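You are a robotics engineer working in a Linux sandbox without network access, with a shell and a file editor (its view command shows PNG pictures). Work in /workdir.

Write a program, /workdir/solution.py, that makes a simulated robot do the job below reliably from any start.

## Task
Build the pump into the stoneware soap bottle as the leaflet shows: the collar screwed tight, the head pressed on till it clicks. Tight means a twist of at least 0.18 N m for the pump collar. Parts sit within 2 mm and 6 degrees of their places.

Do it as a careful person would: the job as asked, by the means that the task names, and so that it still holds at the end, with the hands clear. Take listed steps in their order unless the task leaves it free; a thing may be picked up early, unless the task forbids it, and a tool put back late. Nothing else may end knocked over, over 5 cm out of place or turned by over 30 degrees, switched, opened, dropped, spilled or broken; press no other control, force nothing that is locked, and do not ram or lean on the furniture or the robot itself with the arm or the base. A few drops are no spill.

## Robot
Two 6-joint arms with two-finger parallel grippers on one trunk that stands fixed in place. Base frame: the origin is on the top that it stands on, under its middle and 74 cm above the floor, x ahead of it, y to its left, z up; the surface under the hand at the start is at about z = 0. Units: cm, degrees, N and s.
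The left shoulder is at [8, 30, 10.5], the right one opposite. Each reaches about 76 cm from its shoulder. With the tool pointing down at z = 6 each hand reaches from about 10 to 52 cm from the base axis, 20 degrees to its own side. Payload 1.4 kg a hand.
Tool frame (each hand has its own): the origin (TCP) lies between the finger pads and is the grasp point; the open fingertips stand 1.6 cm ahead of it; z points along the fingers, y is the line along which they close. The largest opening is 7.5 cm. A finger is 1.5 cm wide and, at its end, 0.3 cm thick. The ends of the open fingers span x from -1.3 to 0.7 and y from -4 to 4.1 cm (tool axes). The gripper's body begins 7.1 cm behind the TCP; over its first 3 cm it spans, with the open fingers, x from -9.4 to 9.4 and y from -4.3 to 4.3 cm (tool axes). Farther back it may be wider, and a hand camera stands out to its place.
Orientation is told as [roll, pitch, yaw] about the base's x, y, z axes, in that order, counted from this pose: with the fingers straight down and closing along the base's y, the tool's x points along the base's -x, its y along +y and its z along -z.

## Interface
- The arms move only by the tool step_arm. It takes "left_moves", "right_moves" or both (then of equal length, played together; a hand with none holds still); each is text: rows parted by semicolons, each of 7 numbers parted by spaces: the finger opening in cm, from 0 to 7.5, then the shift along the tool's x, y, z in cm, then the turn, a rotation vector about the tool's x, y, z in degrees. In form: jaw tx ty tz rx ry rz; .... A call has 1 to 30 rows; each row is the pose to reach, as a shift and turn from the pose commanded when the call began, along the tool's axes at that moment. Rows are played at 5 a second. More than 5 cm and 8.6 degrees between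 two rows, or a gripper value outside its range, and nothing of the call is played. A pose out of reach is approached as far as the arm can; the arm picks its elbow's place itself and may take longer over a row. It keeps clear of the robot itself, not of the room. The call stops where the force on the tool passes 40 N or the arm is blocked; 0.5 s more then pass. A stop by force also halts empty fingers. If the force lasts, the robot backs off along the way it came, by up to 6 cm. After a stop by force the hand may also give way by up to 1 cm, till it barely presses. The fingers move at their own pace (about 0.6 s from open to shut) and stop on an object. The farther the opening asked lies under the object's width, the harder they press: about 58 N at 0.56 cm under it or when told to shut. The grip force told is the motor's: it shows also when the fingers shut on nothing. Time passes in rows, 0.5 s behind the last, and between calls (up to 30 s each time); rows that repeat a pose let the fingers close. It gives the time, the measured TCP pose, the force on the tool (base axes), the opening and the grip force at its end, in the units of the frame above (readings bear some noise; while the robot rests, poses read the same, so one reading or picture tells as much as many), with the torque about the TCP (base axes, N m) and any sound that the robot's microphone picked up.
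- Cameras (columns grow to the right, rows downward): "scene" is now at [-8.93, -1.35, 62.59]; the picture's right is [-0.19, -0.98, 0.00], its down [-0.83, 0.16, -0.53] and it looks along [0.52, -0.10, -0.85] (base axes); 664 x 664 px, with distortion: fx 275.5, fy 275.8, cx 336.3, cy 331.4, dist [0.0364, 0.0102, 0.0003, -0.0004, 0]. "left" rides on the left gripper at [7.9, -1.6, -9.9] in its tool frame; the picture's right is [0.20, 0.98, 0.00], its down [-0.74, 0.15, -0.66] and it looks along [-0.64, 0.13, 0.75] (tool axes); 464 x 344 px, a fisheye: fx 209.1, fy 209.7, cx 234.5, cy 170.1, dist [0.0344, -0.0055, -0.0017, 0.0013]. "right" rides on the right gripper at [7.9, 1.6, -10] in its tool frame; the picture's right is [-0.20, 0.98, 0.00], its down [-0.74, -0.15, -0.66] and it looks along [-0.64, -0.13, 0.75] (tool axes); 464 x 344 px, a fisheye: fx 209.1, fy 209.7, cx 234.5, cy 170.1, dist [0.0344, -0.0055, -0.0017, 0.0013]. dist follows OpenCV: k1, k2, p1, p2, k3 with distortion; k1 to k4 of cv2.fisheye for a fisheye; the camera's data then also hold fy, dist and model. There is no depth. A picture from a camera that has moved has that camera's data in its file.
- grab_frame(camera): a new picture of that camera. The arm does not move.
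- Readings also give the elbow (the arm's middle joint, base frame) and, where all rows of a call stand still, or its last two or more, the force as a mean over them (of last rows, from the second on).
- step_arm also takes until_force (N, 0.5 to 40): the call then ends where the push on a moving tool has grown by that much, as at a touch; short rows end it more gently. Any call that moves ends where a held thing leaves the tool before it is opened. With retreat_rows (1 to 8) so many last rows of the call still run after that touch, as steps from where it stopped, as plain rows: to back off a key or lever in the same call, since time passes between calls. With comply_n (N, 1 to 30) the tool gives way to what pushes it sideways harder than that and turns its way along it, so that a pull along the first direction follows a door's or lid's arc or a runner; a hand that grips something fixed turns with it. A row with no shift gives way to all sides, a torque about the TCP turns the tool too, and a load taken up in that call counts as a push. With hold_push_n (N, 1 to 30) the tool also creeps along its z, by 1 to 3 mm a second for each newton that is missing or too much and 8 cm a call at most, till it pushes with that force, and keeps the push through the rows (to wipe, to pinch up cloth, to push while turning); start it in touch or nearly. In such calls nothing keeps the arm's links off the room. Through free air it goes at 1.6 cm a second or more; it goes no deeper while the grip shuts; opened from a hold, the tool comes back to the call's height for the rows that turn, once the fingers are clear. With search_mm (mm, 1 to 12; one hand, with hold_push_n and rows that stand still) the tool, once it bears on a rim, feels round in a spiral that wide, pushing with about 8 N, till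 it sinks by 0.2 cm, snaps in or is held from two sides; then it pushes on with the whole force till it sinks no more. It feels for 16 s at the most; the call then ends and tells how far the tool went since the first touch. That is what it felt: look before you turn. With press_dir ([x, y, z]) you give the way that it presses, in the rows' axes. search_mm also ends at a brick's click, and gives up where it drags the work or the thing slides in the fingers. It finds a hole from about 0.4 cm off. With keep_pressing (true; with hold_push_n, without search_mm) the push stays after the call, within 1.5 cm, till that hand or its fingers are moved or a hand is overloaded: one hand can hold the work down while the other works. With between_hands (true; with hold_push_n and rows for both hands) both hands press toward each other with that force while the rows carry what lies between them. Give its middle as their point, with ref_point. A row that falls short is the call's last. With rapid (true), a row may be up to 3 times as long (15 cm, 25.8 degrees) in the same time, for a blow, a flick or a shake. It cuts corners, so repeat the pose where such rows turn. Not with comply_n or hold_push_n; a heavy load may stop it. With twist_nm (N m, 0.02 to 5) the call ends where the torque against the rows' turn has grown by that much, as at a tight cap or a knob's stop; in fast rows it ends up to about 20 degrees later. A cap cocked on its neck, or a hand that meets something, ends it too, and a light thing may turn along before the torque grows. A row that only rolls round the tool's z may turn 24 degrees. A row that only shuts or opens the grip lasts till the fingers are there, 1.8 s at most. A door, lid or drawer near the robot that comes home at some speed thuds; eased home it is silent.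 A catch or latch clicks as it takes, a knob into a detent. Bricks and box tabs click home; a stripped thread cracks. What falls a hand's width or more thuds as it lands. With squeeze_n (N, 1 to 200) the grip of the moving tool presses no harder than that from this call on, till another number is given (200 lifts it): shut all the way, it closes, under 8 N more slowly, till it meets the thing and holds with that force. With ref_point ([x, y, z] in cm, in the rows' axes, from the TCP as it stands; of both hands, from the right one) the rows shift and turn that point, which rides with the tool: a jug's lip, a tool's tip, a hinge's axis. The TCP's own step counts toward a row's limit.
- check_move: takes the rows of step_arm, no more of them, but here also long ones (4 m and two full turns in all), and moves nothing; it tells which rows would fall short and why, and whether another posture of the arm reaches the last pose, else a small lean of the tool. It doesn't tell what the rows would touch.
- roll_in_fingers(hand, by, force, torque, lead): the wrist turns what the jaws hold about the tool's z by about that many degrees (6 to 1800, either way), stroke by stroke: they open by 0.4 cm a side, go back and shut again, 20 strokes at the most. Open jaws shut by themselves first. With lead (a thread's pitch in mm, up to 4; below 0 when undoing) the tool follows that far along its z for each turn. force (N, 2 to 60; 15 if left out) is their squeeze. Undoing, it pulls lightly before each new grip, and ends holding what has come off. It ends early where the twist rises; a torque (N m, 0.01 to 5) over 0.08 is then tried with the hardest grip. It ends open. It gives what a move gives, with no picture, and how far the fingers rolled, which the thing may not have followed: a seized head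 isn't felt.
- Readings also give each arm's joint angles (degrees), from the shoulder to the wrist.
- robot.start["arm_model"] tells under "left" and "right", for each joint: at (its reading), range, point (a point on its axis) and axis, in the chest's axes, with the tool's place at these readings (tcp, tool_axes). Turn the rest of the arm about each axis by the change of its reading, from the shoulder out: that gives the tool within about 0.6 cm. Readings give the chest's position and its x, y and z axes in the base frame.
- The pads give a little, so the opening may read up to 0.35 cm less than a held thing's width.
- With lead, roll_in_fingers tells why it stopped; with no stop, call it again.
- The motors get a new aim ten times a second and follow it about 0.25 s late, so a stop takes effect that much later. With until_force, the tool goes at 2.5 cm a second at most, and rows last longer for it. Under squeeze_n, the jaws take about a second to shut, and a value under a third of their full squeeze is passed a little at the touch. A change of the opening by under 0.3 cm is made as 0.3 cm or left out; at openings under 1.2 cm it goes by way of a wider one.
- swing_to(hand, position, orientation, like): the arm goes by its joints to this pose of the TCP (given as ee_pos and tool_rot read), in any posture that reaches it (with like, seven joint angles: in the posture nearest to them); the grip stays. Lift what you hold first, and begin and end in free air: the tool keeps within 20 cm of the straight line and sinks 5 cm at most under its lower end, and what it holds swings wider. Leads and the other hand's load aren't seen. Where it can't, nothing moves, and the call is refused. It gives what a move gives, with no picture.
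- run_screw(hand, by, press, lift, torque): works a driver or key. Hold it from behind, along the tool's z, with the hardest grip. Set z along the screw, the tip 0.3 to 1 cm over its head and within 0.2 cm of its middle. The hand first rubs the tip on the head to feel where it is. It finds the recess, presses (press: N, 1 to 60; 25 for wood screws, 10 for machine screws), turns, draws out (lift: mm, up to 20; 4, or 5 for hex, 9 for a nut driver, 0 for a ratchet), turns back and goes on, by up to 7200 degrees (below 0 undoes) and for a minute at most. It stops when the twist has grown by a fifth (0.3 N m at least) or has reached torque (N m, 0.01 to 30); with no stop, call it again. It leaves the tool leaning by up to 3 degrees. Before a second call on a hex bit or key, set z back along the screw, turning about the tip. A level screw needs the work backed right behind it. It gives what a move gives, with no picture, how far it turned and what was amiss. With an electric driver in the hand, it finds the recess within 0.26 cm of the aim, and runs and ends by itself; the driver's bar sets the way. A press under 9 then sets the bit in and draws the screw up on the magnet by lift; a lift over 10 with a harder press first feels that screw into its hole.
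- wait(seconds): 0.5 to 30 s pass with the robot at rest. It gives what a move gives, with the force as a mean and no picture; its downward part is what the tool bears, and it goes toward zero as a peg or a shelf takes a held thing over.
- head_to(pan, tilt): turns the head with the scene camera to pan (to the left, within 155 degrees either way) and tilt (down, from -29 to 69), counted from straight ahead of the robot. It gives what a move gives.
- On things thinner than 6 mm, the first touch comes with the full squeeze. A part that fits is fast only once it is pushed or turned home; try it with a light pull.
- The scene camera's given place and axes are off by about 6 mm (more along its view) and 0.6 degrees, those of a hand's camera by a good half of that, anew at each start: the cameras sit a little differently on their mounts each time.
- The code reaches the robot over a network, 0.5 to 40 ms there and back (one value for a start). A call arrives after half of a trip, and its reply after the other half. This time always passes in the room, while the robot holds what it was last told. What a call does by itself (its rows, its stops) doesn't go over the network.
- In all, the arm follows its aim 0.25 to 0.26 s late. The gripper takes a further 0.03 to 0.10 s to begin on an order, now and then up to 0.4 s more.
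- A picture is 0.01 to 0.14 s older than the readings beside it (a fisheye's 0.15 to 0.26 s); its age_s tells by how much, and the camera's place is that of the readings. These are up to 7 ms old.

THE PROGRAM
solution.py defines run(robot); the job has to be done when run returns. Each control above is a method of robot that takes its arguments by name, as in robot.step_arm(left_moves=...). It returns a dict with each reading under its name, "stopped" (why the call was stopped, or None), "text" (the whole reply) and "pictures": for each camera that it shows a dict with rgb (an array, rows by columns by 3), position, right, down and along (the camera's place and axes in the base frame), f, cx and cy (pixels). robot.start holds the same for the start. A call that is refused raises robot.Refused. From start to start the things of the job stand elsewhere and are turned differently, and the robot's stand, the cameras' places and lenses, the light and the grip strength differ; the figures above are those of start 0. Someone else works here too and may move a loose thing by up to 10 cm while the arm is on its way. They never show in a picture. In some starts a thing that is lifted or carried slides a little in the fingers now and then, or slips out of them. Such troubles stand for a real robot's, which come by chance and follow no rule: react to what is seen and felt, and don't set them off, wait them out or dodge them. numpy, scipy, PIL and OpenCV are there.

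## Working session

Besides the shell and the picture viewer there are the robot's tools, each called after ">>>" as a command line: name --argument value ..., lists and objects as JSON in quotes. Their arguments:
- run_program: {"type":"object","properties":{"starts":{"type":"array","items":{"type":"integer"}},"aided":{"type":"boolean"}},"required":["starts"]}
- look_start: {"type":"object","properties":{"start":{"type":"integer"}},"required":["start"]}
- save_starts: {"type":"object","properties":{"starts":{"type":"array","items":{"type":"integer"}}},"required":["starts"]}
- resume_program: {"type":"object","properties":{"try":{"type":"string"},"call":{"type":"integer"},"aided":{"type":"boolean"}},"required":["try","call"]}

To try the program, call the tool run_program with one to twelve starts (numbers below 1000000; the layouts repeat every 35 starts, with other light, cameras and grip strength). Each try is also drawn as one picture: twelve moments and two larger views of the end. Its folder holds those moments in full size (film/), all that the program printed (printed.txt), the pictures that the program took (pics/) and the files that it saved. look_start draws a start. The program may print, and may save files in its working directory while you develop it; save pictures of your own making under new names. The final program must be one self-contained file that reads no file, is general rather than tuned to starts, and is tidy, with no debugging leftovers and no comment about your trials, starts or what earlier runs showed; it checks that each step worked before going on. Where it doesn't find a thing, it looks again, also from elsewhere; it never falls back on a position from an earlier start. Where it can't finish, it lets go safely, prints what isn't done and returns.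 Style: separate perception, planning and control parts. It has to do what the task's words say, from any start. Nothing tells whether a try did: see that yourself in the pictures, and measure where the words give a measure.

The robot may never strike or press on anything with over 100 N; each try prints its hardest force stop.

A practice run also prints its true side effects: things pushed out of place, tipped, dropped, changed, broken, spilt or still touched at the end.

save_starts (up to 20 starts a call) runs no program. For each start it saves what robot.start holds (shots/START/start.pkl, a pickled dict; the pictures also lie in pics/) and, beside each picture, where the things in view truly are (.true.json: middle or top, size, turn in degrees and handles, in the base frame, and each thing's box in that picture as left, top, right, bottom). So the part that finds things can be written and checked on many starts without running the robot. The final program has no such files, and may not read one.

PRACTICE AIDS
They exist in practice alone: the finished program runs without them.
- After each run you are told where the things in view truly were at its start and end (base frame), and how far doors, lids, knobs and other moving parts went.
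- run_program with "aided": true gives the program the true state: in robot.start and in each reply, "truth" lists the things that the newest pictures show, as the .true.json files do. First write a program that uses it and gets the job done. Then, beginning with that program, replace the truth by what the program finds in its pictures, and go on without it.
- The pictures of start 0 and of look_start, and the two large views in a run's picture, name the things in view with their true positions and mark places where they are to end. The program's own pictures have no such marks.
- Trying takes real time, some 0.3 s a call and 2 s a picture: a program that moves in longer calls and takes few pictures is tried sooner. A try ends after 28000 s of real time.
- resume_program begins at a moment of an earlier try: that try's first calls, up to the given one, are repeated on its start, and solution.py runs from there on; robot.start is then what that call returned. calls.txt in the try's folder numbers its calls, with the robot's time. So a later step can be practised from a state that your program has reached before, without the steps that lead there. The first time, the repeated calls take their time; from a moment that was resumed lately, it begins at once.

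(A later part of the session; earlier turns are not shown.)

```bash
cd /workdir && ls && wc -l src/* dev/* && cat dev/build.sh && cat src/10_geometry* src/20_shapes*
```

```text
__pycache__
dev
pics
runs
shots
solution.py
src
start0
tmp
   175 src/10_geometry.py
   195 src/20_shapes.py
   252 src/30_vision.py
    93 src/31_kinds.py
   107 src/32_calibration.py
   140 src/34_eyes.py
   357 src/36_finder.py
   172 src/40_planning.py
    36 src/42_survey.py
   261 src/44_grasps.py
   268 src/50_control.py
   464 src/60_work.py
   183 src/70_job.py
    32 dev/aided.py
     2 dev/build.sh
   102 dev/core.py
    22 dev/e2.py
    25 dev/e3.py
    18 dev/e4.py
    25 dev/e5.py
    23 dev/e6.py
    21 dev/e7.py
    28 dev/e8.py
    19 dev/e9.py
    75 dev/harness.py
    48 dev/kin.py
     3 dev/lg.sh
    49 dev/loc.py
    15 dev/mont.py
    45 dev/s1.py
    19 dev/s2.py
    35 dev/shape.py
    24 dev/truth.py
    53 dev/vis.py
    97 dev/xlib.py
  3483 total
#!/bin/sh
cd /workdir && cat src/*.py "$@" > solution.py && python3 -m py_compile solution.py
import copy
import itertools
from collections import namedtuple

import cv2
import numpy as np
from scipy.linalg import block_diag
from scipy.spatial import ConvexHull
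from scipy.spatial.distance import cdist
from scipy.spatial.transform import Rotation

# ======================================================================================
# GEOMETRY: rigid poses (4 x 4 matrices) and the kinematics of the arms
# ======================================================================================

RAD = np.pi / 180
UP = np.array([0.0, 0.0, 1.0])
SIDE = {"left": 1, "right": -1}
OTHER = {"left": "right", "right": "left"}


def unit(v):
    v = np.asarray(v, float)
    return v / (np.linalg.norm(v, axis=-1, keepdims=True) + 1e-12)


def rot(vector):
    """Rotation matrix of a rotation vector in degrees."""
    return cv2.Rodrigues(np.asarray(vector, float) * RAD)[0]


def rotvec(matrix):
    """Rotation vector, in degrees, of a rotation matrix."""
    m = matrix
    v = np.array([m[2, 1] - m[1, 2], m[0, 2] - m[2, 0], m[1, 0] - m[0, 1]]) / 2
    sine, cosine = np.linalg.norm(v), (np.trace(m[:3, :3]) - 1) / 2
    if sine < 1e-6 and cosine < 0:
        return cv2.Rodrigues(np.ascontiguousarray(m[:3, :3]))[0].ravel() / RAD
    return v * np.arctan2(sine, cosine) / max(sine, 1e-12) / RAD


def rot_x(angle):
    c, s = np.cos(angle * RAD), np.sin(angle * RAD)
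    return np.array([[1, 0, 0], [0, c, -s], [0, s, c]])


def rot_y(angle):
    c, s = np.cos(angle * RAD), np.sin(angle * RAD)
    return np.array([[c, 0, s], [0, 1, 0], [-s, 0, c]])


def rot_z(angle):
    c, s = np.cos(angle * RAD), np.sin(angle * RAD)
    return np.array([[c, -s, 0], [s, c, 0], [0, 0, 1]])


def angle_between(a, b):
    return np.arccos(np.clip(unit(a) @ unit(b), -1, 1)) / RAD


def rot_between(a, b):
    """The smallest rotation that takes direction a to direction b."""
    axis = np.cross(a, b)
    if np.linalg.norm(axis) < 1e-9:
        axis = np.cross(a, [0.6, 0.8, 0.0] if abs(unit(a)[2]) > 0.5 else UP)
    return rot(unit(axis) * angle_between(a, b))


def heading(v):
    return np.arctan2(v[1], v[0]) / RAD


def wrap(angle):
    return (angle + 180) % 360 - 180


def pose(position=(0, 0, 0), rotation=None):
    t = np.eye(4)
    t[:3, 3] = position
    if rotation is not None:
        t[:3, :3] = rotation
    return t


def inverse(t):
    return pose(-t[:3, :3].T @ t[:3, 3], t[:3, :3].T)


def apply(t, points):
    return np.asarray(points, float) @ t[:3, :3].T + t[:3, 3]


def shifted(t, shift):
    return pose(t[:3, 3] + shift, t[:3, :3])


def turned(t, rotation, about):
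    return pose(about + rotation @ (t[:3, 3] - about), rotation @ t[:3, :3])


def moved(t, twist):
    """t shifted by twist[:3] and turned about its own origin by twist[3:], in base axes."""
    return pose(t[:3, 3] + twist[:3], rot(twist[3:]) @ t[:3, :3])


def difference(a, b):
    """The twist that moves pose b to pose a."""
    return np.r_[a[:3, 3] - b[:3, 3], rotvec(a[:3, :3] @ b[:3, :3].T)]


def twists_about(axes, points, origin):
    """Twists at origin (as columns) of turns by one degree about these lines."""
    return np.hstack([np.cross(axes, origin - points) * RAD, axes]).T


JOINT_LOW = np.array([-148.0, -88, -88, -88, -88, -118])
JOINT_HIGH = np.array([148.0, 118, 85, 88, 88, 118])
TOOL_DOWN = np.diag([-1.0, 1.0, -1.0])
FLANGE_TO_TOOL = np.array([[0.0, 0, 1], [0, 1, 0], [-1, 0, 0]])
UPPER_ARM, FOREARM, WRIST = 26.4, np.array([24.5, 0, 6.0]), 7.4
WRIST_TO_TCP = np.array([4.4, 0, 16.63])


def shoulder(hand):
    return np.array([6.0, 30.0 * SIDE[hand], 10.5])


def chain(hand, q):
    """Points on the joints' axes, those axes, and the tool's pose."""
    r0 = rot_z(q[0])
    r1, r2, r3 = (r0 @ rot_y(a) for a in np.cumsum(q[1:4]))
    r4 = r3 @ rot_z(q[4])
    tool = r4 @ rot_x(q[5]) @ FLANGE_TO_TOOL
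    points = shoulder(hand) + np.cumsum(
        [np.zeros(3), r0[:, 0] * 2, r1[:, 2] * UPPER_ARM, r2 @ FOREARM, r3[:, 0] * WRIST, np.zeros(3)], axis=0)
    axes = np.array([UP, r0[:, 1], r0[:, 1], r0[:, 1], r3[:, 2], r4[:, 0]])
    return points, axes, pose(points[5] + tool @ WRIST_TO_TCP, tool)


def forward(hand, q):
    return chain(hand, q)[2]


def backward(hand, t):
    """Joint angles of a tool pose (elbow up), or None beyond the arm's length."""
    wrist = t[:3, 3] - t[:3, :3] @ WRIST_TO_TCP - shoulder(hand)
    yaw = heading(wrist)
    m = rot_z(-yaw) @ t[:3, :3] @ FLANGE_TO_TOOL.T
    pitch = np.arctan2(-m[2, 0], m[0, 0])
    out = np.hypot(wrist[0], wrist[1]) - 2 - WRIST * np.cos(pitch)
    up = wrist[2] + WRIST * np.sin(pitch)
    fore = np.hypot(FOREARM[0], FOREARM[2])
    cosine = (out ** 2 + up ** 2 - UPPER_ARM ** 2 - fore ** 2) / (2 * UPPER_ARM * fore)
    if abs(cosine) > 1:
        return None
    bend = np.arccos(cosine)
    lift = np.arctan2(out, up) - np.arctan2(fore * np.sin(bend), UPPER_ARM + fore * cosine)
    elbow = bend - np.arctan2(FOREARM[0], FOREARM[2])
    return np.array([yaw * RAD, lift, elbow, pitch - lift - elbow, np.arcsin(np.clip(m[1, 0], -1, 1)),
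                     np.arctan2(-m[1, 2], m[1, 1])]) / RAD


def joint_margin(q):
    return -99.0 if q is None else min((q - JOINT_LOW).min(), (JOINT_HIGH - q).min())


def sweep(change):
    """About how many cm the hand travels, at most, when its joints change by so many degrees."""
    return np.abs(change) @ [45, 45, 40, 26, 19, 12] * RAD


def tool_axes(azimuth, lean):
    """Tool pointing down with its back (-x) towards azimuth; a positive lean swings the
    fingers that way and the camera under the hand, a negative one the camera over it."""
    return rot_z(azimuth) @ rot_y(-lean) @ TOOL_DOWN


# ======================================================================================
# MODELS: the shapes of the things and of the gripper
# ======================================================================================


class Lathe:
    """A solid of revolution about the z axis of `frame`. The profile lists (radius, height)
    corners, going out along the bottom, up the outside and back in along the top. The corners
    numbered in `creases` show as an edge even where both their faces are seen."""

    CELL, BORDER = 0.02, 0.6

    def __init__(self, profile, frame=None, creases=()):
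        self.frame, self.creases = np.eye(4) if frame is None else frame, creases
        self.corners = np.array(profile, float)
        along = unit(np.roll(self.corners, -1, 0) - self.corners)
        self.faces = np.stack([along[:, 1], -along[:, 0]], 1)
        self.low = np.array([0, self.corners[:, 1].min() - self.BORDER])
        self.high = self.corners.max(0) + self.BORDER
        width, height = ((self.high - self.low) / self.CELL).astype(int) + 2
        inside = np.zeros((height, width), np.uint8)
        cv2.fillPoly(inside, [np.round((self.corners - self.low) / self.CELL).astype(np.int32)], 1)
        self.table = self.CELL * (cv2.distanceTransform(1 - inside, cv2.DIST_L2, 5)
                                  - cv2.distanceTransform(inside, cv2.DIST_L2, 5) + inside)

    def distance(self, points):
        p = apply(inverse(self.frame), points)
        flat = np.stack([np.hypot(p[..., 0], p[..., 1]), p[..., 2]], -1)
        near = np.clip(flat, self.low, self.high)
        cell = np.round((near - self.low) / self.CELL).astype(int)
        return self.table[cell[..., 1], cell[..., 0]] + np.linalg.norm(flat - near, axis=-1)

    def shell(self):
        """Points spread over the surface."""
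        rings = [start + share * (end - start) for start, end in zip(self.corners, np.roll(self.corners, -1, 0))
                 for share in np.arange(0, 1, 1 / (1 + int(np.linalg.norm(end - start) / 1.2)))]
        points = np.vstack([[rot_z(turn)[:, 0] * r + UP * z for turn in np.arange(0, 360, 90 / (1 + int(r * 2)))]
                            for r, z in rings])
        return apply(self.frame, points[np.unique((points / 0.3).round(), axis=0, return_index=True)[1]])

    def outline(self, eye, step):
        """Points where the solid ends as seen from eye, and the outward normals there."""
        eye = apply(inverse(self.frame), eye)
        reach, towards = np.hypot(eye[0], eye[1]) + 1e-9, np.arctan2(eye[1], eye[0])
        rows = [np.zeros((0, 5))]
        for i, (r, z) in enumerate(self.corners):
            before, after = self.faces[i - 1], self.faces[i]
            if r > 0 and before[0] * after[1] > before[1] * after[0]:
                turn = np.linspace(-np.pi, np.pi, max(8, int(2 * np.pi * r / step)), endpoint=False)
                view = np.stack([reach * np.cos(turn) - r, np.full_like(turn, eye[2] - z)], 1)
                a, b = view @ before, view @ after
                normal = unit(np.sign(a)[:, None] * (a[:, None] * after - b[:, None] * before))
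                shown = (a * b < 0) | (np.minimum(a, b) > 0) & (i in self.creases)
                rows.append(np.column_stack([np.tile([r, z], (len(turn), 1)), normal, turn])[shown])
            end = self.corners[(i + 1) % len(self.corners)]
            if after[0] > 0.05:
                cosine = (after[0] * r + after[1] * (z - eye[2])) / (after[0] * reach)
                count = int(np.linalg.norm(end - [r, z]) / step + 0.5)
                if abs(cosine) < 1 and count:
                    line = [r, z] + (np.arange(count)[:, None] + 0.5) / count * (end - [r, z])
                    rows += [np.column_stack([line, np.tile([*after, side * np.arccos(cosine)], (count, 1))])
                             for side in (-1, 1)]
        r, z, out, up, turn = np.vstack(rows).T
        c, s = np.cos(turn + towards), np.sin(turn + towards)
        return (apply(self.frame, np.stack([r * c, r * s, z], 1)),
                np.stack([out * c, out * s, up], 1) @ self.frame[:3, :3].T)


class Hull:
    """The convex solid round some corners."""

    def __init__(self, corners):
        self.corners = np.array(corners, float)
        hull = ConvexHull(self.corners)
        self.planes = np.unique(hull.equations.round(6), axis=0)
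        self.edges = [(self.corners[np.delete(hull.simplices[i], k)], hull.equations[[i, j]])
                      for i, row in enumerate(hull.neighbors) for k, j in enumerate(row) if i < j]

    def distance(self, points):
        return (points @ self.planes[:, :3].T + self.planes[:, 3]).max(-1)

    def shell(self):
        return self.corners

    def hides(self, eye, points, swell):
        start = self.planes[:, :3] @ eye + self.planes[:, 3] - swell
        rate = (points - eye) @ self.planes[:, :3].T + 1e-9
        cut = -start / rate
        return np.where(rate < 0, cut, 0).max(-1) < np.where(rate > 0, cut, 1).min(-1)

    def outline(self, eye, step):
        points, normals = [np.zeros((0, 3))], [np.zeros((0, 3))]
        for (start, end), planes in self.edges:
            a, b = planes[:, :3] @ eye + planes[:, 3]
            if a * b < 0:
                count = max(1, int(np.linalg.norm(end - start) / step))
                points.append(start + (np.arange(count)[:, None] + 0.5) / count * (end - start))
                normals.append(np.tile(unit(abs(b) * planes[0, :3] + abs(a) * planes[1, :3]), (count, 1)))
        return np.vstack(points), np.vstack(normals)


def loft(*sections):
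    """The hull of rectangles, each given as (z, low x, high x, low y, high y)."""
    return Hull([(x, y, z) for z, x0, x1, y0, y1 in sections for x in (x0, x1) for y in (y0, y1)])


BOARD_HALF, BOARD_TOP, BOARD_BEVEL = np.array([14.0, 20.0]), 1.2, 0.3


class Slab:
    """The work board: x across its depth, y along its width, with rounded edges."""

    def distance(self, points):
        d = np.abs(points - UP * BOARD_TOP / 2) - [*BOARD_HALF, BOARD_TOP / 2] + BOARD_BEVEL
        return np.linalg.norm(np.maximum(d, 0), axis=-1) + np.minimum(d.max(-1), 0) - BOARD_BEVEL

    def shell(self):
        return np.array([[*-BOARD_HALF, 0], [*BOARD_HALF, BOARD_TOP]])

    def outline(self, eye, step):
        points, normals = [], []
        for axis, sign in ((0, 1), (0, -1), (1, 1), (1, -1)):
            out, along = np.eye(3)[axis] * sign, np.eye(3)[1 - axis]
            spine = out * (BOARD_HALF[axis] - BOARD_BEVEL) + UP * (BOARD_TOP - BOARD_BEVEL)
            if eye @ out > BOARD_HALF[axis]:
                spine[2] = BOARD_BEVEL - 0.08
            normal = unit(np.cross(along, eye - spine))
            normal *= np.sign(normal @ out)
            run = np.arange(1 - BOARD_HALF[1 - axis], BOARD_HALF[1 - axis] - 0.9, max(step, 0.6))
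            points.append(spine + BOARD_BEVEL * normal + run[:, None] * along)
            normals.append(np.tile(normal, (len(run), 1)))
        return np.vstack(points), np.vstack(normals)


def rod(start, end, radius, count):
    """Spheres (x, y, z, radius) along a line."""
    return np.column_stack([np.linspace(start, end, count), np.full(count, radius)])


def finger_spheres():
    rows = []
    for z, back in ((1.45, -0.7), (1.05, -1.1), (0.6, -1.55), (0.1, -2.0), (-0.5, -2.6), (-1.2, -3.3),
                    (-2.0, -4.1), (-2.9, -5.1), (-3.9, -7.0), (-5.2, -9.7)):
        r = np.interp(z, [-4.5, -1.0, 1.4], [1.05, 0.36, 0.15])
        rows.append(rod([back + r, r, z], [0.68 - r, r, z], r, int((0.68 - back) / max(0.45, 1.3 * r)) + 1))
    return np.vstack(rows)


FINGER_SPHERES = finger_spheres()
FINGER_TIP = [(1.38, -0.43, 0.65, 0, 0.29), (-1.0, -2.56, 0.65, 0.05, 0.69)]
FINGER_ROOT = [(-1.0, -2.56, 0.65, 0.05, 0.69), (-4.0, -5.25, 0.65, 0.26, 1.87)]
FINGER_HULLS = [loft(*FINGER_TIP), loft(*FINGER_ROOT, (-5.7, -9.5, 0.65, 0.3, 2.25))]
PALM_HULL = loft((-5.5, -9.7, 0.7, -4.6, 4.6), (-8.6, -9.7, 0.7, -4.6, 4.6))


def gripper_spheres(hand, gap):
    finger = FINGER_SPHERES + [0, gap / 2, 0, 0]
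    wide = max(4.4, gap / 2 + 2.3) - 1.5
    camera = [7.9, -1.6 * SIDE[hand], -10.7]
    return np.vstack([finger, finger * [1, -1, 1, 1], rod([-4.4, 0, -9.5], [-4.4, 0, -18], 3.1, 4),
                      *[rod([x, -wide, -6.9], [x, wide, -6.9], 1.9, 4) for x in (-8, -5.7, -3.4, -1.1)],
                      rod([0, 0, -11.6], camera, 0.8, 6), [[*camera, 1.7]]])


class Figure:
    """An arm as it stands at joint angles q, as spheres; `load` adds spheres in the tool's frame."""

    def __init__(self, hand, base, q, gap, load=None):
        points, axes, tool = chain(hand, q)
        points, axes = apply(base, points), axes @ base[:3, :3].T
        self.tool, self.gap = base @ tool, gap
        hand_part = gripper_spheres(hand, gap)
        if load is not None:
            hand_part = np.vstack([load, hand_part])
        hand_part[:, :3] = apply(self.tool, hand_part[:, :3])
        self.links = np.vstack([rod(points[4] + axes[4] * 3.5, points[4] + axes[4] * 6.5, 3.5, 2),
                                rod(points[2], points[3], 4.2, 7), rod(points[3], points[4], 3.6, 3)[1:]])
        self.spheres = np.vstack([hand_part, self.links])
        self.upper_arm = rod(points[1], points[2], 5.0, 6)

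    def hides(self, eye, points, margin=0.0):
        local_eye, local = apply(inverse(self.tool), eye), apply(inverse(self.tool), points)
        swell = margin * np.linalg.norm(local_eye)
        hidden = PALM_HULL.hides(local_eye, local, 0.1 + swell)
        for flip in ([1, 1, 1], [1, -1, 1]):
            for hull in FINGER_HULLS:
                hidden |= hull.hides(local_eye * flip - [0, self.gap / 2, 0],
                                     local * flip - [0, self.gap / 2, 0], 0.06 + swell)
        bulky = np.vstack([self.spheres[self.spheres[:, 3] > 2], self.spheres[-12:-11], self.upper_arm])
        bulky = bulky[np.linalg.norm(bulky[:, :3] - eye, axis=1) > bulky[:, 3] + 0.5]
        ahead = unit(points - eye) @ (bulky[:, :3] - eye).T
        crossed = (((bulky[:, :3] - eye) ** 2).sum(1) - ahead ** 2 < (bulky[:, 3] + swell) ** 2) & (ahead > 0)
        return hidden | (crossed & (ahead < np.linalg.norm(points - eye, axis=-1, keepdims=True))).any(-1)
```

```bash
cd /workdir && cat src/30_vision* src/31_kinds*
```

```text
# ======================================================================================
# PERCEPTION 1: pictures, and fitting known shapes to their edges
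# ======================================================================================


def spread(shift, turn):
    """Covariance of a pose with these deviations in cm and degrees."""
    return np.diag(np.r_[np.ones(3) * shift, np.ones(3) * turn] ** 2)


class Body:
    """Something with a pose. It may ride on a carrier: `seat` is then its pose on that, and
    `cov` says how well the seat is known."""

    carrier = None

    @property
    def pose(self):
        return self.seat if self.carrier is None else self.carrier.pose @ self.seat

    @pose.setter
    def pose(self, at):
        self.seat = at if self.carrier is None else inverse(self.carrier.pose) @ at

    @property
    def position(self):
        return self.pose[:3, 3]

    def ride(self, carrier):
        at, self.carrier = self.pose, carrier
        self.pose = at

    def carriers(self):
        return [self] if self.carrier is None else [self, *self.carrier.carriers()]


class Picture(Body):
    """A picture with its lens and the camera's pose."""

    def __init__(self, data):
        self.rgb = np.ascontiguousarray(data["rgb"], np.float32)
        self.focal = np.array([data["f"], data["fy"]])
        self.centre = np.array([data["cx"], data["cy"]])
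        self.dist = data["dist"]
        self.fisheye = data["model"] == "fisheye"
        u, _, vt = np.linalg.svd(np.column_stack([data["right"], data["down"], data["along"]]))
        self.pose = pose(data["position"], u @ vt)
        self.cov = spread(0.8, 0.8)
        self.screens, self.camera, self.backdrop = [], None, None

    @property
    def eye(self):
        return self.pose[:3, 3]

    def _lens(self, p):
        k = self.dist
        if self.fisheye:
            r = np.hypot(p[..., 0], p[..., 1]) + 1e-9
            t = np.arctan2(r, p[..., 2])
            return p[..., :2] * (t * np.polyval([k[3], k[2], k[1], k[0], 1], t * t) / r)[..., None]
        x, y = np.moveaxis(p[..., :2] / np.maximum(p[..., 2:], 1e-3), -1, 0)
        r2 = x * x + y * y
        gain = np.polyval([k[4], k[1], k[0], 1], r2)
        return np.stack([x * gain + 2 * k[2] * x * y + k[3] * (r2 + 2 * x * x),
                         y * gain + 2 * k[3] * x * y + k[2] * (r2 + 2 * y * y)], -1)

    def project(self, points):
        return self._lens((points - self.eye) @ self.pose[:3, :3]) * self.focal + self.centre

    def covers(self, pixels, border=3):
        inside = ((pixels > border) & (pixels < np.array(self.rgb.shape[1::-1]) - 1 - border)).all(-1)
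        if self.fisheye:
            inside &= np.linalg.norm(pixels - self.centre, axis=-1) < 231 - border
        return inside

    def sees(self, points, margin=0.0):
        """Which points are in the picture and not behind the robot's arms, nor within margin (radians) of them."""
        seen = self.covers(self.project(points))
        for screen in self.screens:
            seen[seen] = ~screen.hides(self.eye, points[seen], margin)
        return seen

    def sample(self, pixels, image=None):
        image = self.rgb if image is None else image
        flat = np.clip(pixels, -9, 9999).reshape(-1, 2).astype(np.float32)
        rows = np.resize(flat, (len(flat) // 1024 + 1, 1024, 2)) if len(flat) else np.zeros((1, 1, 2), np.float32)
        values = cv2.remap(image, rows, None, cv2.INTER_LINEAR, borderMode=cv2.BORDER_REPLICATE)
        return values.reshape(-1, *image.shape[2:])[:len(flat)].reshape(pixels.shape[:-1] + image.shape[2:])

    def across(self, points, normals, offsets):
        """Colours along the normals of an outline, at these offsets in pixels: on three lines side by side."""
        start = self.project(points)
        size = np.linalg.norm(points - self.eye, axis=1, keepdims=True) / self.focal[0]
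        out = self.project(points + normals * size) - start
        line = start[:, None] + offsets[:, None] * out[:, None]
        side = unit(out[:, None, ::-1] * [1, -1])
        return np.array([self.sample(line + k * side) for k in (-1, 0, 1)])


class Thing(Body):
    """Something of a known kind."""

    def __init__(self, kind, at, cov=None):
        self.kind, self.pose = kind, np.array(at, float)
        self.cov = spread(0.5, 10) if cov is None else cov
        self.points = self.support = 0

    @property
    def axis(self):
        return self.pose[:3, 2]

    def distance(self, points):
        local = apply(inverse(self.pose), points)
        return np.min([solid.distance(local) for solid in self.kind.solids], axis=0)

    def hides(self, eye, points, swell=-0.025):
        """Which points lie behind this thing, grown by swell, as seen from eye."""
        rays = unit(eye - points)
        middle = apply(self.pose, self.kind.middle) - points
        ahead = (middle * rays).sum(-1)
        near = (np.linalg.norm(middle - ahead[..., None] * rays, axis=-1) < self.kind.radius + swell) \
            & (ahead > -self.kind.radius)
        points, rays = points[near], rays[near]
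        way = np.maximum(ahead[near] - self.kind.radius, 0.12)
        inside = np.zeros(len(way), bool)
        for _ in range(16):
            gap = self.distance(points + way[:, None] * rays)
            inside |= gap < swell
            way += np.maximum(gap, 0.1)
        near[near] = inside
        return near

    def outline(self, picture, others=(), spacing=2.0):
        """The visible points of the outline in a picture, and their normals."""
        step = spacing * np.linalg.norm(picture.eye - self.position) / picture.focal[0]
        eye = apply(inverse(self.pose), picture.eye)
        points, normals = map(np.vstack, zip(*[solid.outline(eye, step) for solid in self.kind.solids]))
        points, normals = apply(self.pose, points), normals @ self.pose[:3, :3].T
        probes = points + normals * 0.04
        seen = picture.sees(probes)
        for thing in (self, *others):
            seen[seen] = ~thing.hides(picture.eye, probes[seen])
        return points[seen], normals[seen]


class Edges:
    """The edges that a picture has near a thing's outline, and how clear they are (0 to 1).
    `rates` tells by how many pixels each point of the outline moves out as the bodies move."""

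    def __init__(self, thing, picture, reach, bodies=(), screens=()):
        self.thing, self.reach = thing, reach
        self.points, normals = thing.outline(picture, screens)
        offsets = np.arange(-reach - 2.5, reach + 2.6, 0.5)
        lines = picture.across(self.points, normals, offsets)
        self.colours, self.offsets = lines.mean(0), offsets[5:-5]
        tone = np.sqrt(self.colours + 10)
        slope = np.linalg.norm(tone[:, 2:] - tone[:, :-2], axis=2)
        peak = slope[:, 4:-4]
        self.clear = peak / (peak + thing.kind.contrast) * (peak >= np.maximum(slope[:, 3:-5], slope[:, 5:-3]))
        self.clear *= thing.kind.borders(self.colours[:, 1:-9], self.colours[:, 9:-1])
        slant = np.linalg.norm(np.sqrt(lines[2] + 10) - np.sqrt(lines[0] + 10), axis=2)[:, 5:-5] / 2
        self.clear /= 1 + (slant / (0.4 * peak + 0.08)) ** 4
        scale = picture.focal[0] / np.linalg.norm(self.points - picture.eye, axis=1, keepdims=True)
        moving = thing.carriers()
        self.rates = np.hstack([np.zeros((len(scale), 0))] + [
            np.hstack([normals, np.cross(self.points - body.position, normals) * RAD]) * scale
            * ((body in moving) - (body is picture)) for body in bodies])

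    def nearest(self, guess, width):
        """For each point, how far out the best edge near the guess lies, and how clear it is."""
        best = (self.clear * np.exp(-0.4 * ((self.offsets - np.c_[guess]) / width) ** 2)).argmax(1)
        rows = np.arange(len(best))
        change = np.diff(self.colours[rows[:, None], best[:, None] + np.arange(2, 9)], axis=1)
        weight = np.maximum((change * unit(change[:, 2] + change[:, 3])[:, None]).sum(2), 0) ** 2 + 1e-9
        return self.offsets[best] + weight @ np.arange(-1.25, 1.3, 0.5) / weight.sum(1), self.clear[rows, best]

    def likeliest(self, step, cov):
        """The shift of the whole outline, of those that cov allows round step, that meets most edges."""
        modes, sizes, _ = np.linalg.svd(self.rates @ np.linalg.cholesky(cov), full_matrices=False)
        pixels = np.minimum(sizes / np.sqrt(len(modes)), self.reach / 2)
        modes, pixels = (modes * np.sqrt(len(modes)) * pixels)[:, pixels > 0.2], pixels[pixels > 0.2]
        best, start = np.zeros((1, len(pixels))), self.rates @ step
        random, widest = np.random.default_rng(0), int(np.clip(150 * np.prod(1 + pixels), 200, 8000))
        for count, scatter, blur, keep in ((widest, 1.3, 1.4, 40), (60, 1.2, 1.0, 12), (60, 0.5, 0.8, 4), (60, 0.2, 0.7, 1)):
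            scatter = scatter if count == widest else np.minimum(scatter / pixels, 0.5)
            tried = np.vstack([best, *(best + scatter * random.normal(size=(count, *best.shape)))])
            table = np.pad(self.clear, ((0, 0), (6, 6)))
            table = np.max([np.roll(table, k, 1) * np.exp(-(k / blur) ** 2 / 8) for k in range(-5, 6)], axis=0)
            stride = 1 + len(modes) // (120 if count == widest else 300)
            rows = np.arange(0, len(modes), stride)
            cells = ((start[rows] + tried @ modes[rows].T + self.reach) * 2 + 6.5).astype(int)
            score = table[rows, np.clip(cells, 0, table.shape[1] - 1)].sum(1) * stride
            best = tried[np.argsort((tried ** 2).sum(1) - score)[:keep]]
        return start + modes @ best[0]


def weigh(clear, misses, width):
    return 1.5 * clear ** 2 / (1 + (misses / width) ** 2) ** 1.5


def search(outlines, information):
    """Matches outlines as wholes, one after the other, so that each narrows the search for the next."""
    pull, matches = np.zeros(len(information)), []
    for edges in outlines:
        cov = np.linalg.inv(information)
        guess = edges.likeliest(cov @ pull, cov)
        offsets, clear = edges.nearest(guess, 1.2)
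        weighted = edges.rates.T * weigh(clear, offsets - guess, 1.0) / 4
        information, pull = information + weighted @ edges.rates, pull + weighted @ offsets
        matches.append((offsets, clear))
    return matches, np.linalg.solve(information, pull)


def fit(things, pictures, reaches=(6, 3, 2, 2), others=()):
    """Moves things and cameras, each within its covariance, till outlines lie on edges.
    Each thing is told its `support`: the share of its outline that was found."""
    bodies = sorted([*things, *pictures], key=lambda body: len(body.carriers()))
    seats = [body.seat for body in bodies]
    prior = block_diag(*[np.linalg.inv(body.cov + 1e-10 * np.eye(6)) for body in bodies])
    for thing in things:
        thing.points = thing.support = 0
    for reach in reaches:
        outlines = [Edges(thing, picture, reach, bodies,
                          [other for other in (*things, *others) if other is not thing and other.kind.opaque])
                    for thing in things for picture in pictures]
        outlines = [edges for edges in outlines if len(edges.points)]
        if not outlines:
            return
        if reach > 3:
            (matches, step), widths = search(outlines, prior), [1.5, 1.2, 1.0, 1.0]
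        else:
            matches, step = [edges.nearest(0, reach) for edges in outlines], np.zeros(len(prior))
            widths = np.array([1.0, 0.6, 0.4, 0.3, 0.3]) * reach
        offsets, clear = np.hstack(matches)
        rates = np.vstack([edges.rates for edges in outlines])
        away = np.concatenate([difference(body.pose, body.pose @ inverse(body.seat) @ seat)
                               for body, seat in zip(bodies, seats)])
        for width in widths:
            weighted = rates.T * weigh(clear, offsets - rates @ step, width)
            information = weighted @ rates + prior
            step = np.linalg.solve(information, weighted @ offsets - prior @ away)
        for body, twist in zip(bodies, step.reshape(-1, 6)):
            body.pose = moved(body.pose, twist)
    cov = np.linalg.inv(information)
    for i, body in enumerate(bodies):
        body.cov = cov[6 * i:6 * i + 6, 6 * i:6 * i + 6]
    found = (np.abs(offsets - rates @ step) < 0.9) & (clear > 0.3)
    for thing in things:
        own = np.concatenate([np.full(len(edges.points), edges.thing is thing) for edges in outlines])
        thing.points, thing.support = own.sum(), found[own].sum() / (own.sum() + 3)


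def soft(value, width):
    """0 well below zero, 1 well above it."""
    return 0.5 + 0.5 * np.tanh(value / width)


def blueness(rgb):
    return np.log((rgb[..., 2] + 8) / (rgb[..., 0] + 8))


def any_borders(inner, outer):
    return 1.0


def board_borders(inner, outer):
    return (soft(blueness(inner) + 0.03, 0.06) * soft(-0.08 - blueness(outer), 0.06)
            * soft(blueness(inner) - blueness(outer) - 0.25, 0.08)
            * soft(np.minimum(inner.max(-1), outer.max(-1)) - 50, 10))


def black_borders(inner, outer):
    return soft(outer.max(-1) / (inner.max(-1) + 10) - 1.35, 0.15) * soft(120 - inner.max(-1), 15)


def white_borders(inner, outer):
    return soft(0.3 - np.abs(blueness(inner) + 0.05), 0.05) * soft(inner.max(-1) - 30, 12)


def blue_borders(inner, outer):
    return soft(blueness(inner) - 0.45, 0.1) * soft(blueness(inner) - blueness(outer) - 0.15, 0.08)


def brass_borders(inner, outer):
    return soft(-0.1 - blueness(inner), 0.1) * soft(blueness(outer) - blueness(inner), 0.15)


def wood_borders(inner, outer):
    return soft(-0.25 - blueness(inner), 0.08) * soft(blueness(outer) - blueness(inner) - 0.2, 0.1)


class Kind:
    """What is known of a thing: its solids, and how its edges look."""

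    def __init__(self, name, solids, borders, contrast=0.5, opaque=True):
        self.name, self.solids, self.borders, self.contrast, self.opaque = name, solids, borders, contrast, opaque
        self.shell = np.vstack([solid.shell() for solid in solids])
        self.middle = (self.shell.min(0) + self.shell.max(0)) / 2
        self.radius = np.linalg.norm(self.shell - self.middle, axis=1).max() + 0.1


def tube(start, end, radius):
    """A closed cylinder between two points."""
    start, end = np.array(start, float), np.array(end, float)
    length = np.linalg.norm(end - start)
    return Lathe([(0, 0), (radius, 0), (radius, length), (0, length)], pose(start, rot_between(UP, end - start)))


BOARD = Kind("board", [Slab()], board_borders, 0.2)
BOTTLE = Kind("bottle", [Lathe([(0, 0), (2.75, 0), (2.9, 0.15), (2.9, 8.0), (2.77, 8.45), (2.3, 8.76), (1.47, 8.82),
                                (1.47, 10.35), (1.42, 10.4), (1.14, 10.4), (1.14, 6), (0, 6)], creases=[9])],
              white_borders)
GASKET = Kind("gasket", [Lathe([(1.1, 0), (1.41, 0), (1.46, 0.05), (1.46, 0.22), (1.41, 0.27), (1.1, 0.27)])],
              black_borders)
BARREL = Kind("barrel", [Lathe([(0, 0), (0.3, 0), (0.3, 5.12), (1.07, 5.81), (1.07, 9.7), (1.455, 9.7), (1.455, 10),
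                                (1.065, 10), (1.065, 10.79), (0.82, 10.79), (0.82, 7.1), (0, 7.1)], creases=[9])],
              white_borders, 0.3)
BALL = Kind("ball", [Lathe([(0.6 * np.sin(a), -0.6 * np.cos(a)) for a in np.linspace(0, np.pi, 13)])], any_borders)
SPRING = Kind("spring", [tube([0, 0, 0], [0, 0, 2.2], 0.72)], any_borders, opaque=False)
PISTON = Kind("piston", [Lathe([(0, 0), (0.7, 0), (0.745, 0.05), (0.745, 0.9), (0.7, 0.96), (0.49, 0.96), (0.49, 3.54),
                                (0.45, 3.58), (0, 3.58)])], blue_borders)
COLLAR = Kind("collar", [Lathe([(1.57, 0), (1.88, 0), (1.88, 2.56), (1.83, 2.61), (1.27, 2.61), (1.27, 2.93),
                                (0.56, 2.93), (0.56, 2.3), (1.57, 2.3)], creases=[6])], brass_borders)
HEAD = Kind("head", [Lathe([(0.52, 0), (0.85, 0), (0.85, 0.96), (1.16, 0.96), (1.28, 1.08), (1.28, 2.02), (1.1, 2.2),
                            (0, 2.2), (0, 0.95), (0.52, 0.95)]),
                     tube([1.1, 0, 1.63], [3.75, 0, 1.63], 0.32), tube([3.65, 0, 1.66], [4.2, 0, 1.25], 0.32)],
            brass_borders)


def finger_pair(gap):
    return Kind("fingers", [loft(*[(z, x0, x1, side * (y0 + gap / 2), side * (y1 + gap / 2))
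                                   for z, x0, x1, y0, y1 in sections])
                            for side in (1, -1) for sections in (FINGER_TIP, FINGER_ROOT)], black_borders, 0.3)


def peg(radius, height):
    return Kind("peg", [tube([0, 0, 0], [0, 0, height], radius)], wood_borders)


BLOCK = Kind("block", [loft((0, -2, 2, -2, 2), (3.6, -2, 2, -2, 2))], wood_borders)
GASKET_SEAT, BALL_SEAT = np.array([-5.5, 7.5, 2.12]), np.array([-6.0, -8.0, 2.95])
FIXTURES = [(BLOCK, (6, 13)), (peg(1.12, 0.9), GASKET_SEAT[:2]), (peg(0.6, 1.15), BALL_SEAT[:2]),
            (peg(0.42, 0.82), (-4.5, 14)), (peg(0.42, 0.6), (5.5, -14))]
```

```bash
cd /workdir && cat src/32_calibration* src/34_eyes*
```

```text
# ======================================================================================
# PERCEPTION 2: where the hands and their cameras truly are
# ======================================================================================

CAMERA_MOUNT = {"left": pose([7.91, -1.64, -10.0], rot([-34.36, -27.96, 74.69])),
                "right": pose([7.88, 1.63, -9.92], rot([-29.50, -36.24, 96.81]))}
STIFFNESS = np.array([1.4, 1.4, 1.4, 0.17, 0.17, 0.17])  # N m a degree
PLAY_TORQUE = np.array([0.3, 0.3, 0.3, 0.1, 0.1, 0.1])  # N m that take up a joint's play


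def weight_torques(hand, q):
    points, axes, tool = chain(hand, q)
    middles = np.vstack([points[0], (points[1:4] + points[2:5]) / 2, points[4], apply(tool, [-3.5, 0, -9])])
    masses = np.triu(np.tile([0, 1.47, 0.98, 0.47, 0.4, 0.7], (6, 1)))
    levers = masses @ middles - masses.sum(1, keepdims=True) * points
    return (np.cross(levers, -0.0981 * UP) * axes).sum(1)


class Calibration:
    """Learns from pictures of the board how an arm differs from its readings: the seat of its
    base and of its camera, and each joint's offset, sag and play. `lag` is command less reading."""

    MEAN = np.r_[0, 0, -0.2, 0, -0.8, np.zeros(8), 0.4, -0.4, 0, 0, 0,
                 0, 0.02, 0.02, 0.3, 0.24, 0.2, 0.15, 0.15, 0.1, 0.15, 0.2, 0.27]
    DEVIATION = np.r_[3, 2, 1.5, 0.4, 0.5, 0.7, 0.45, 0.35, 0.5, [0.3] * 3, 0.5, 0.8, 0.7, 3.5, 2.0, 3.0,
                      0.01, 0.05, 0.08, 0.18, 0.15, 0.1, 0.06, 0.1, 0.08, 0.07, 0.07, 0.1]
    START_DOUBT = np.array([0.9, 0.6, 0.2])  # how far the TCP may be from its first reading

    def __init__(self, hand, start):
        self.hand, self.start = hand, start
        self.values = self.MEAN.copy()
        self.sightings, self.finger_sightings = [], []
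        self._solve()

    @property
    def base(self):
        return pose(shoulder(self.hand) + self.values[:3], rot(self.values[3:6])) @ pose(-shoulder(self.hand))

    @property
    def mount(self):
        return moved(CAMERA_MOUNT[self.hand], self.values[6:12])

    def _terms(self, q, lag):
        weight = weight_torques(self.hand, q)
        return np.hstack([np.eye(6), np.diag(weight), np.diag(np.tanh((weight - STIFFNESS * lag) / PLAY_TORQUE))])

    def errors(self, q, lag):
        """True joint angles less their readings."""
        return self._terms(q, lag) @ self.values[12:]

    def tool(self, q, lag):
        return self.base @ forward(self.hand, q + self.errors(q, lag))

    def _riding(self, q, terms, seat):
        """The pose of something seated on the tool, its rates by the values, and its scatter."""
        points, axes, tool = chain(self.hand, q + terms @ self.values[12:])
        base = self.base
        points, axes, tool = apply(base, points), axes @ base[:3, :3].T, base @ tool
        place = tool @ seat
        by_joint = twists_about(axes, points, place[:3, 3])
        rates = np.hstack([np.eye(6, 3), twists_about(np.eye(3), points[:1], place[:3, 3]),
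                           np.kron(np.eye(2), tool[:3, :3]), by_joint @ terms])
        return place, rates, by_joint @ by_joint.T * 0.07 ** 2 + spread(0.015, 0.03)

    def camera(self, q, lag):
        """The camera's pose and its covariance."""
        camera, rates, scatter = self._riding(q, self._terms(q, lag), self.mount)
        return camera, rates @ self.cov @ rates.T + scatter

    @staticmethod
    def _evidence(picture, expected, cov):
        """What a fit has added to a camera's expected pose: a matrix and a vector of information."""
        before = np.linalg.inv(cov)
        return picture.pose, np.linalg.inv(picture.cov) - before, before @ difference(picture.pose, expected)

    def learn_board(self, q, lag, picture, expected, cov):
        self.sightings.append((q, self._terms(q, lag), *self._evidence(picture, expected, cov)))
        self._solve()

    def learn_fingers(self, picture, expected, cov):
        self.finger_sightings.append(self._evidence(picture, expected, cov))
        self._solve()

    def _solve(self):
        for _ in range(3 if len(self.sightings) < 8 else 1):
            information = np.diag(self.DEVIATION ** -2.0)
            pull = information @ (self.MEAN - self.values)
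            tool, rates, _ = self._riding(self.start, self._terms(self.start, 0), np.eye(4))
            rates[:, 6:12] = 0
            weighted = rates[:3].T / self.START_DOUBT ** 2
            information += weighted @ rates[:3]
            pull += weighted @ (forward(self.hand, self.start) - tool)[:3, 3]
            for seen, matrix, vector in self.finger_sightings:
                share = 1 / len(self.finger_sightings)
                information[6:12, 6:12] += share * matrix
                pull[6:12] += share * (vector - matrix @ difference(self.mount, seen))
            for q, terms, seen, matrix, vector in self.sightings:
                camera, rates, scatter = self._riding(q, terms, self.mount)
                soften = np.linalg.inv(np.eye(6) + matrix @ scatter)
                force = soften @ (vector - matrix @ difference(camera, seen))
                trust = 1 if len(self.sightings) < 8 else 1 / (1 + force @ scatter @ force / 15)
                information += trust * rates.T @ soften @ matrix @ rates
                pull += trust * rates.T @ force
            self.cov = np.linalg.inv(information)
            self.values = self.values + self.cov @ pull


class Eyes:
    """Takes pictures and pins each of them to the board, whose place defines the world."""

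    def __init__(self, link):
        self.link, self.arms = link, link.arms
        self.room = None
        self.scene = None

    def find_board(self, picture):
        """The largest blue patch on the table, as a board with its long side facing the robot."""
        x, y = np.meshgrid(np.arange(5, 65, 0.25), np.arange(-45, 45, 0.25), indexing="ij")
        colours = picture.sample(picture.project(np.stack([x, y, np.full_like(x, BOARD_TOP)], -1)))
        blue = (blueness(colours) > 0.04) & (colours.max(-1) > 50)
        blue = cv2.morphologyEx(blue.astype(np.uint8), cv2.MORPH_OPEN, np.ones((9, 9)))
        count, labels, stats, _ = cv2.connectedComponentsWithStats(blue)
        if count < 2:
            return None
        patch = labels == 1 + stats[1:, cv2.CC_STAT_AREA].argmax()
        middle, size, turn = cv2.minAreaRect(np.column_stack([x[patch], y[patch]]).astype(np.float32))
        turn = wrap(2 * (turn + 90 * (size[0] > size[1]))) / 2
        board = Thing(BOARD, pose([*middle, 0], rot_z(turn)), spread([2, 2, 0], [0, 0, 5]))
        fit([board], [picture], (10, 6, 4, 2, 2))
        board.cov = spread(0, 0)
        return board if board.support > 0.3 else None

    def look(self, camera):
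        return self.develop(camera, self.link.call("grab_frame", camera=camera)["pictures"][camera])

    def develop(self, camera, data):
        picture = Picture(data)
        picture.camera = camera
        arm = self.arms.get(camera)
        if arm:
            arm.reading = backward(camera, picture.pose @ inverse(CAMERA_MOUNT[camera]))
            arm.true_to(None)
            picture.pose, picture.cov = arm.calibration.camera(arm.reading, arm.lag)
        elif self.scene is not None and np.allclose(self.scene[0], picture.pose, atol=0.05):
            picture.pose, picture.cov = self.scene[1], self.scene[2] + spread(0.02, 0.02)
        given, cov = picture.pose, picture.cov
        picture.screens = [each.standing for each in self.arms.values()]
        doubt = 3.6 * np.sqrt(4 * np.trace(cov[:3, :3]) + np.trace(cov[3:, 3:]))
        reaches = (30, 20, 10, 5, 3, 2) if doubt > 2.5 and arm else (10, 5, 3, 2) if doubt > 1.2 else (5, 2)
        board = self.room.board
        fit([board], [picture], reaches, self.room.obstacles())
        if board.support * board.points < 20:
            picture.pose, picture.cov = given, cov
        elif arm:
            arm.calibration.learn_board(arm.reading, arm.lag, picture, given, cov)
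            arm.update()
        else:
            self.scene = Picture(data).pose, picture.pose, picture.cov
        if arm:
            arm.true_to(picture.pose @ inverse(arm.calibration.mount))
        picture.screens = [each.standing for each in self.arms.values()]
        return picture

    def learn_fingers(self, picture):
        """Corrects the camera's seat on the hand by where the empty fingers show."""
        arm = self.arms[picture.camera]
        fingers = Thing(finger_pair(arm.gap), np.eye(4), spread(0.02, 0.2))
        view = copy.copy(picture)
        expected, cov = arm.calibration.mount, spread(0.25, 0.25)
        view.pose, view.cov, view.screens = expected, cov, []
        fit([fingers], [view], (8, 5, 3, 2))
        if fingers.support > 0.4:
            arm.calibration.learn_fingers(view, expected, cov)
            arm.update()

    def measure(self, things, pictures, reaches=(6, 3, 2, 2)):
        """Fits things to pictures, and takes over what that shows of where the hands are."""
        fit(things, pictures, reaches, self.room.obstacles(things))
        self._true_hands(pictures)
        note("measured", things, pictures)

    def _true_hands(self, pictures):
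        for picture in pictures:
            if picture.camera in self.arms:
                arm = self.arms[picture.camera]
                arm.true_to(picture.pose @ inverse(arm.calibration.mount))

    def measure_built(self, part, pictures, sink, tilt, across=0.05):
        """Measures how a part sits in the bottle; tells whether it was seen there."""
        shown = self.assembly()
        part.cov = spread([across, across, sink], [tilt, tilt, 5 * (part.kind is HEAD)])
        self.measure(shown, pictures, (10, 4, 2, 2))
        if part.support > 0.3:
            part.home = part.seat
        return part.support > 0.3

    def assembly(self, doubt=0.12):
        """The bottle and the built parts that show, set up for a fit."""
        things, built = self.room.things, self.room.built
        bottle = things["bottle"]
        if not self.room.steadied:
            bottle.pose = pose([*bottle.position[:2], self.room.floor(bottle.position)])
        bottle.cov = spread([doubt, doubt, 0.01], np.array([0.1, 0.1, 0]) * (5 if self.room.steadied else 1))
        shown = [bottle]
        for name in built[1:]:
            part = things[name]
            if part.kind not in (BALL, SPRING) and (part.kind not in (GASKET, BARREL) or "collar" not in built):
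                part.seat, part.cov = part.home, part.play
                shown.append(part)
        return shown

    def sight(self, arm, pictures, unsure=False):
        """Measures a held part against the fingers and the bottle. A part that has slid in the
        fingers is found by a second, wider fit."""
        held, grip = arm.held, arm.pinch.point
        own = next(picture for picture in pictures if picture.camera == arm.hand)
        for picture in pictures:
            picture.screens = [self.arms[OTHER[arm.hand]].standing]
        bodies = [*pictures, *[self.room.things[name] for name in self.room.built], held]
        before = [(body.seat, body.cov) for body in bodies]
        fingers = Thing(finger_pair(arm.gap), arm.tool)
        fingers.ride(own)
        mount, best = fingers.seat, None
        for shift, turn, reaches in (([0.25, 0.03, 0.25], [1.5, 5, 1], (20, 5, 2, 2)),
                                     ([0.04, 0.03, 0.04], [0.7, 1, 0.5], (10, 3, 2, 2)))[::1 if unsure else -1]:
            for body, (seat, cov) in zip(bodies, before):
                body.seat, body.cov = seat, cov
            fingers.seat, fingers.cov = mount, spread(0.03, 0.1)
            held.carrier, held.seat = fingers, shifted(held.seat, [0, -apply(held.seat, grip)[1], 0])
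            lever = np.hstack([np.eye(6, 3), twists_about(np.eye(3), apply(held.pose, [grip]), held.position)])
            lever = lever @ np.kron(np.eye(2), fingers.pose[:3, :3])
            held.cov = lever @ spread(shift, turn) @ lever.T
            things = [*self.assembly(), fingers] + [held] * (held.kind is not BALL)
            fit(things, sorted(pictures, key=lambda picture: picture is own), reaches, self.room.obstacles(things))
            support = things[-1].support
            if best is None or support > best[0] + 0.08:
                best = support, fingers.pose, [(body.seat, body.cov) for body in bodies], things[0].support
            if support > 0.6:
                break
        for body, (seat, cov) in zip(bodies, best[2]):
            body.seat, body.cov = seat, cov
        held.carrier, held.support, things[0].support = arm, best[0], best[3]
        self._true_hands(pictures)
        arm.true_to(best[1])
        note("measured", [thing for thing in things if thing is not fingers], pictures)
```

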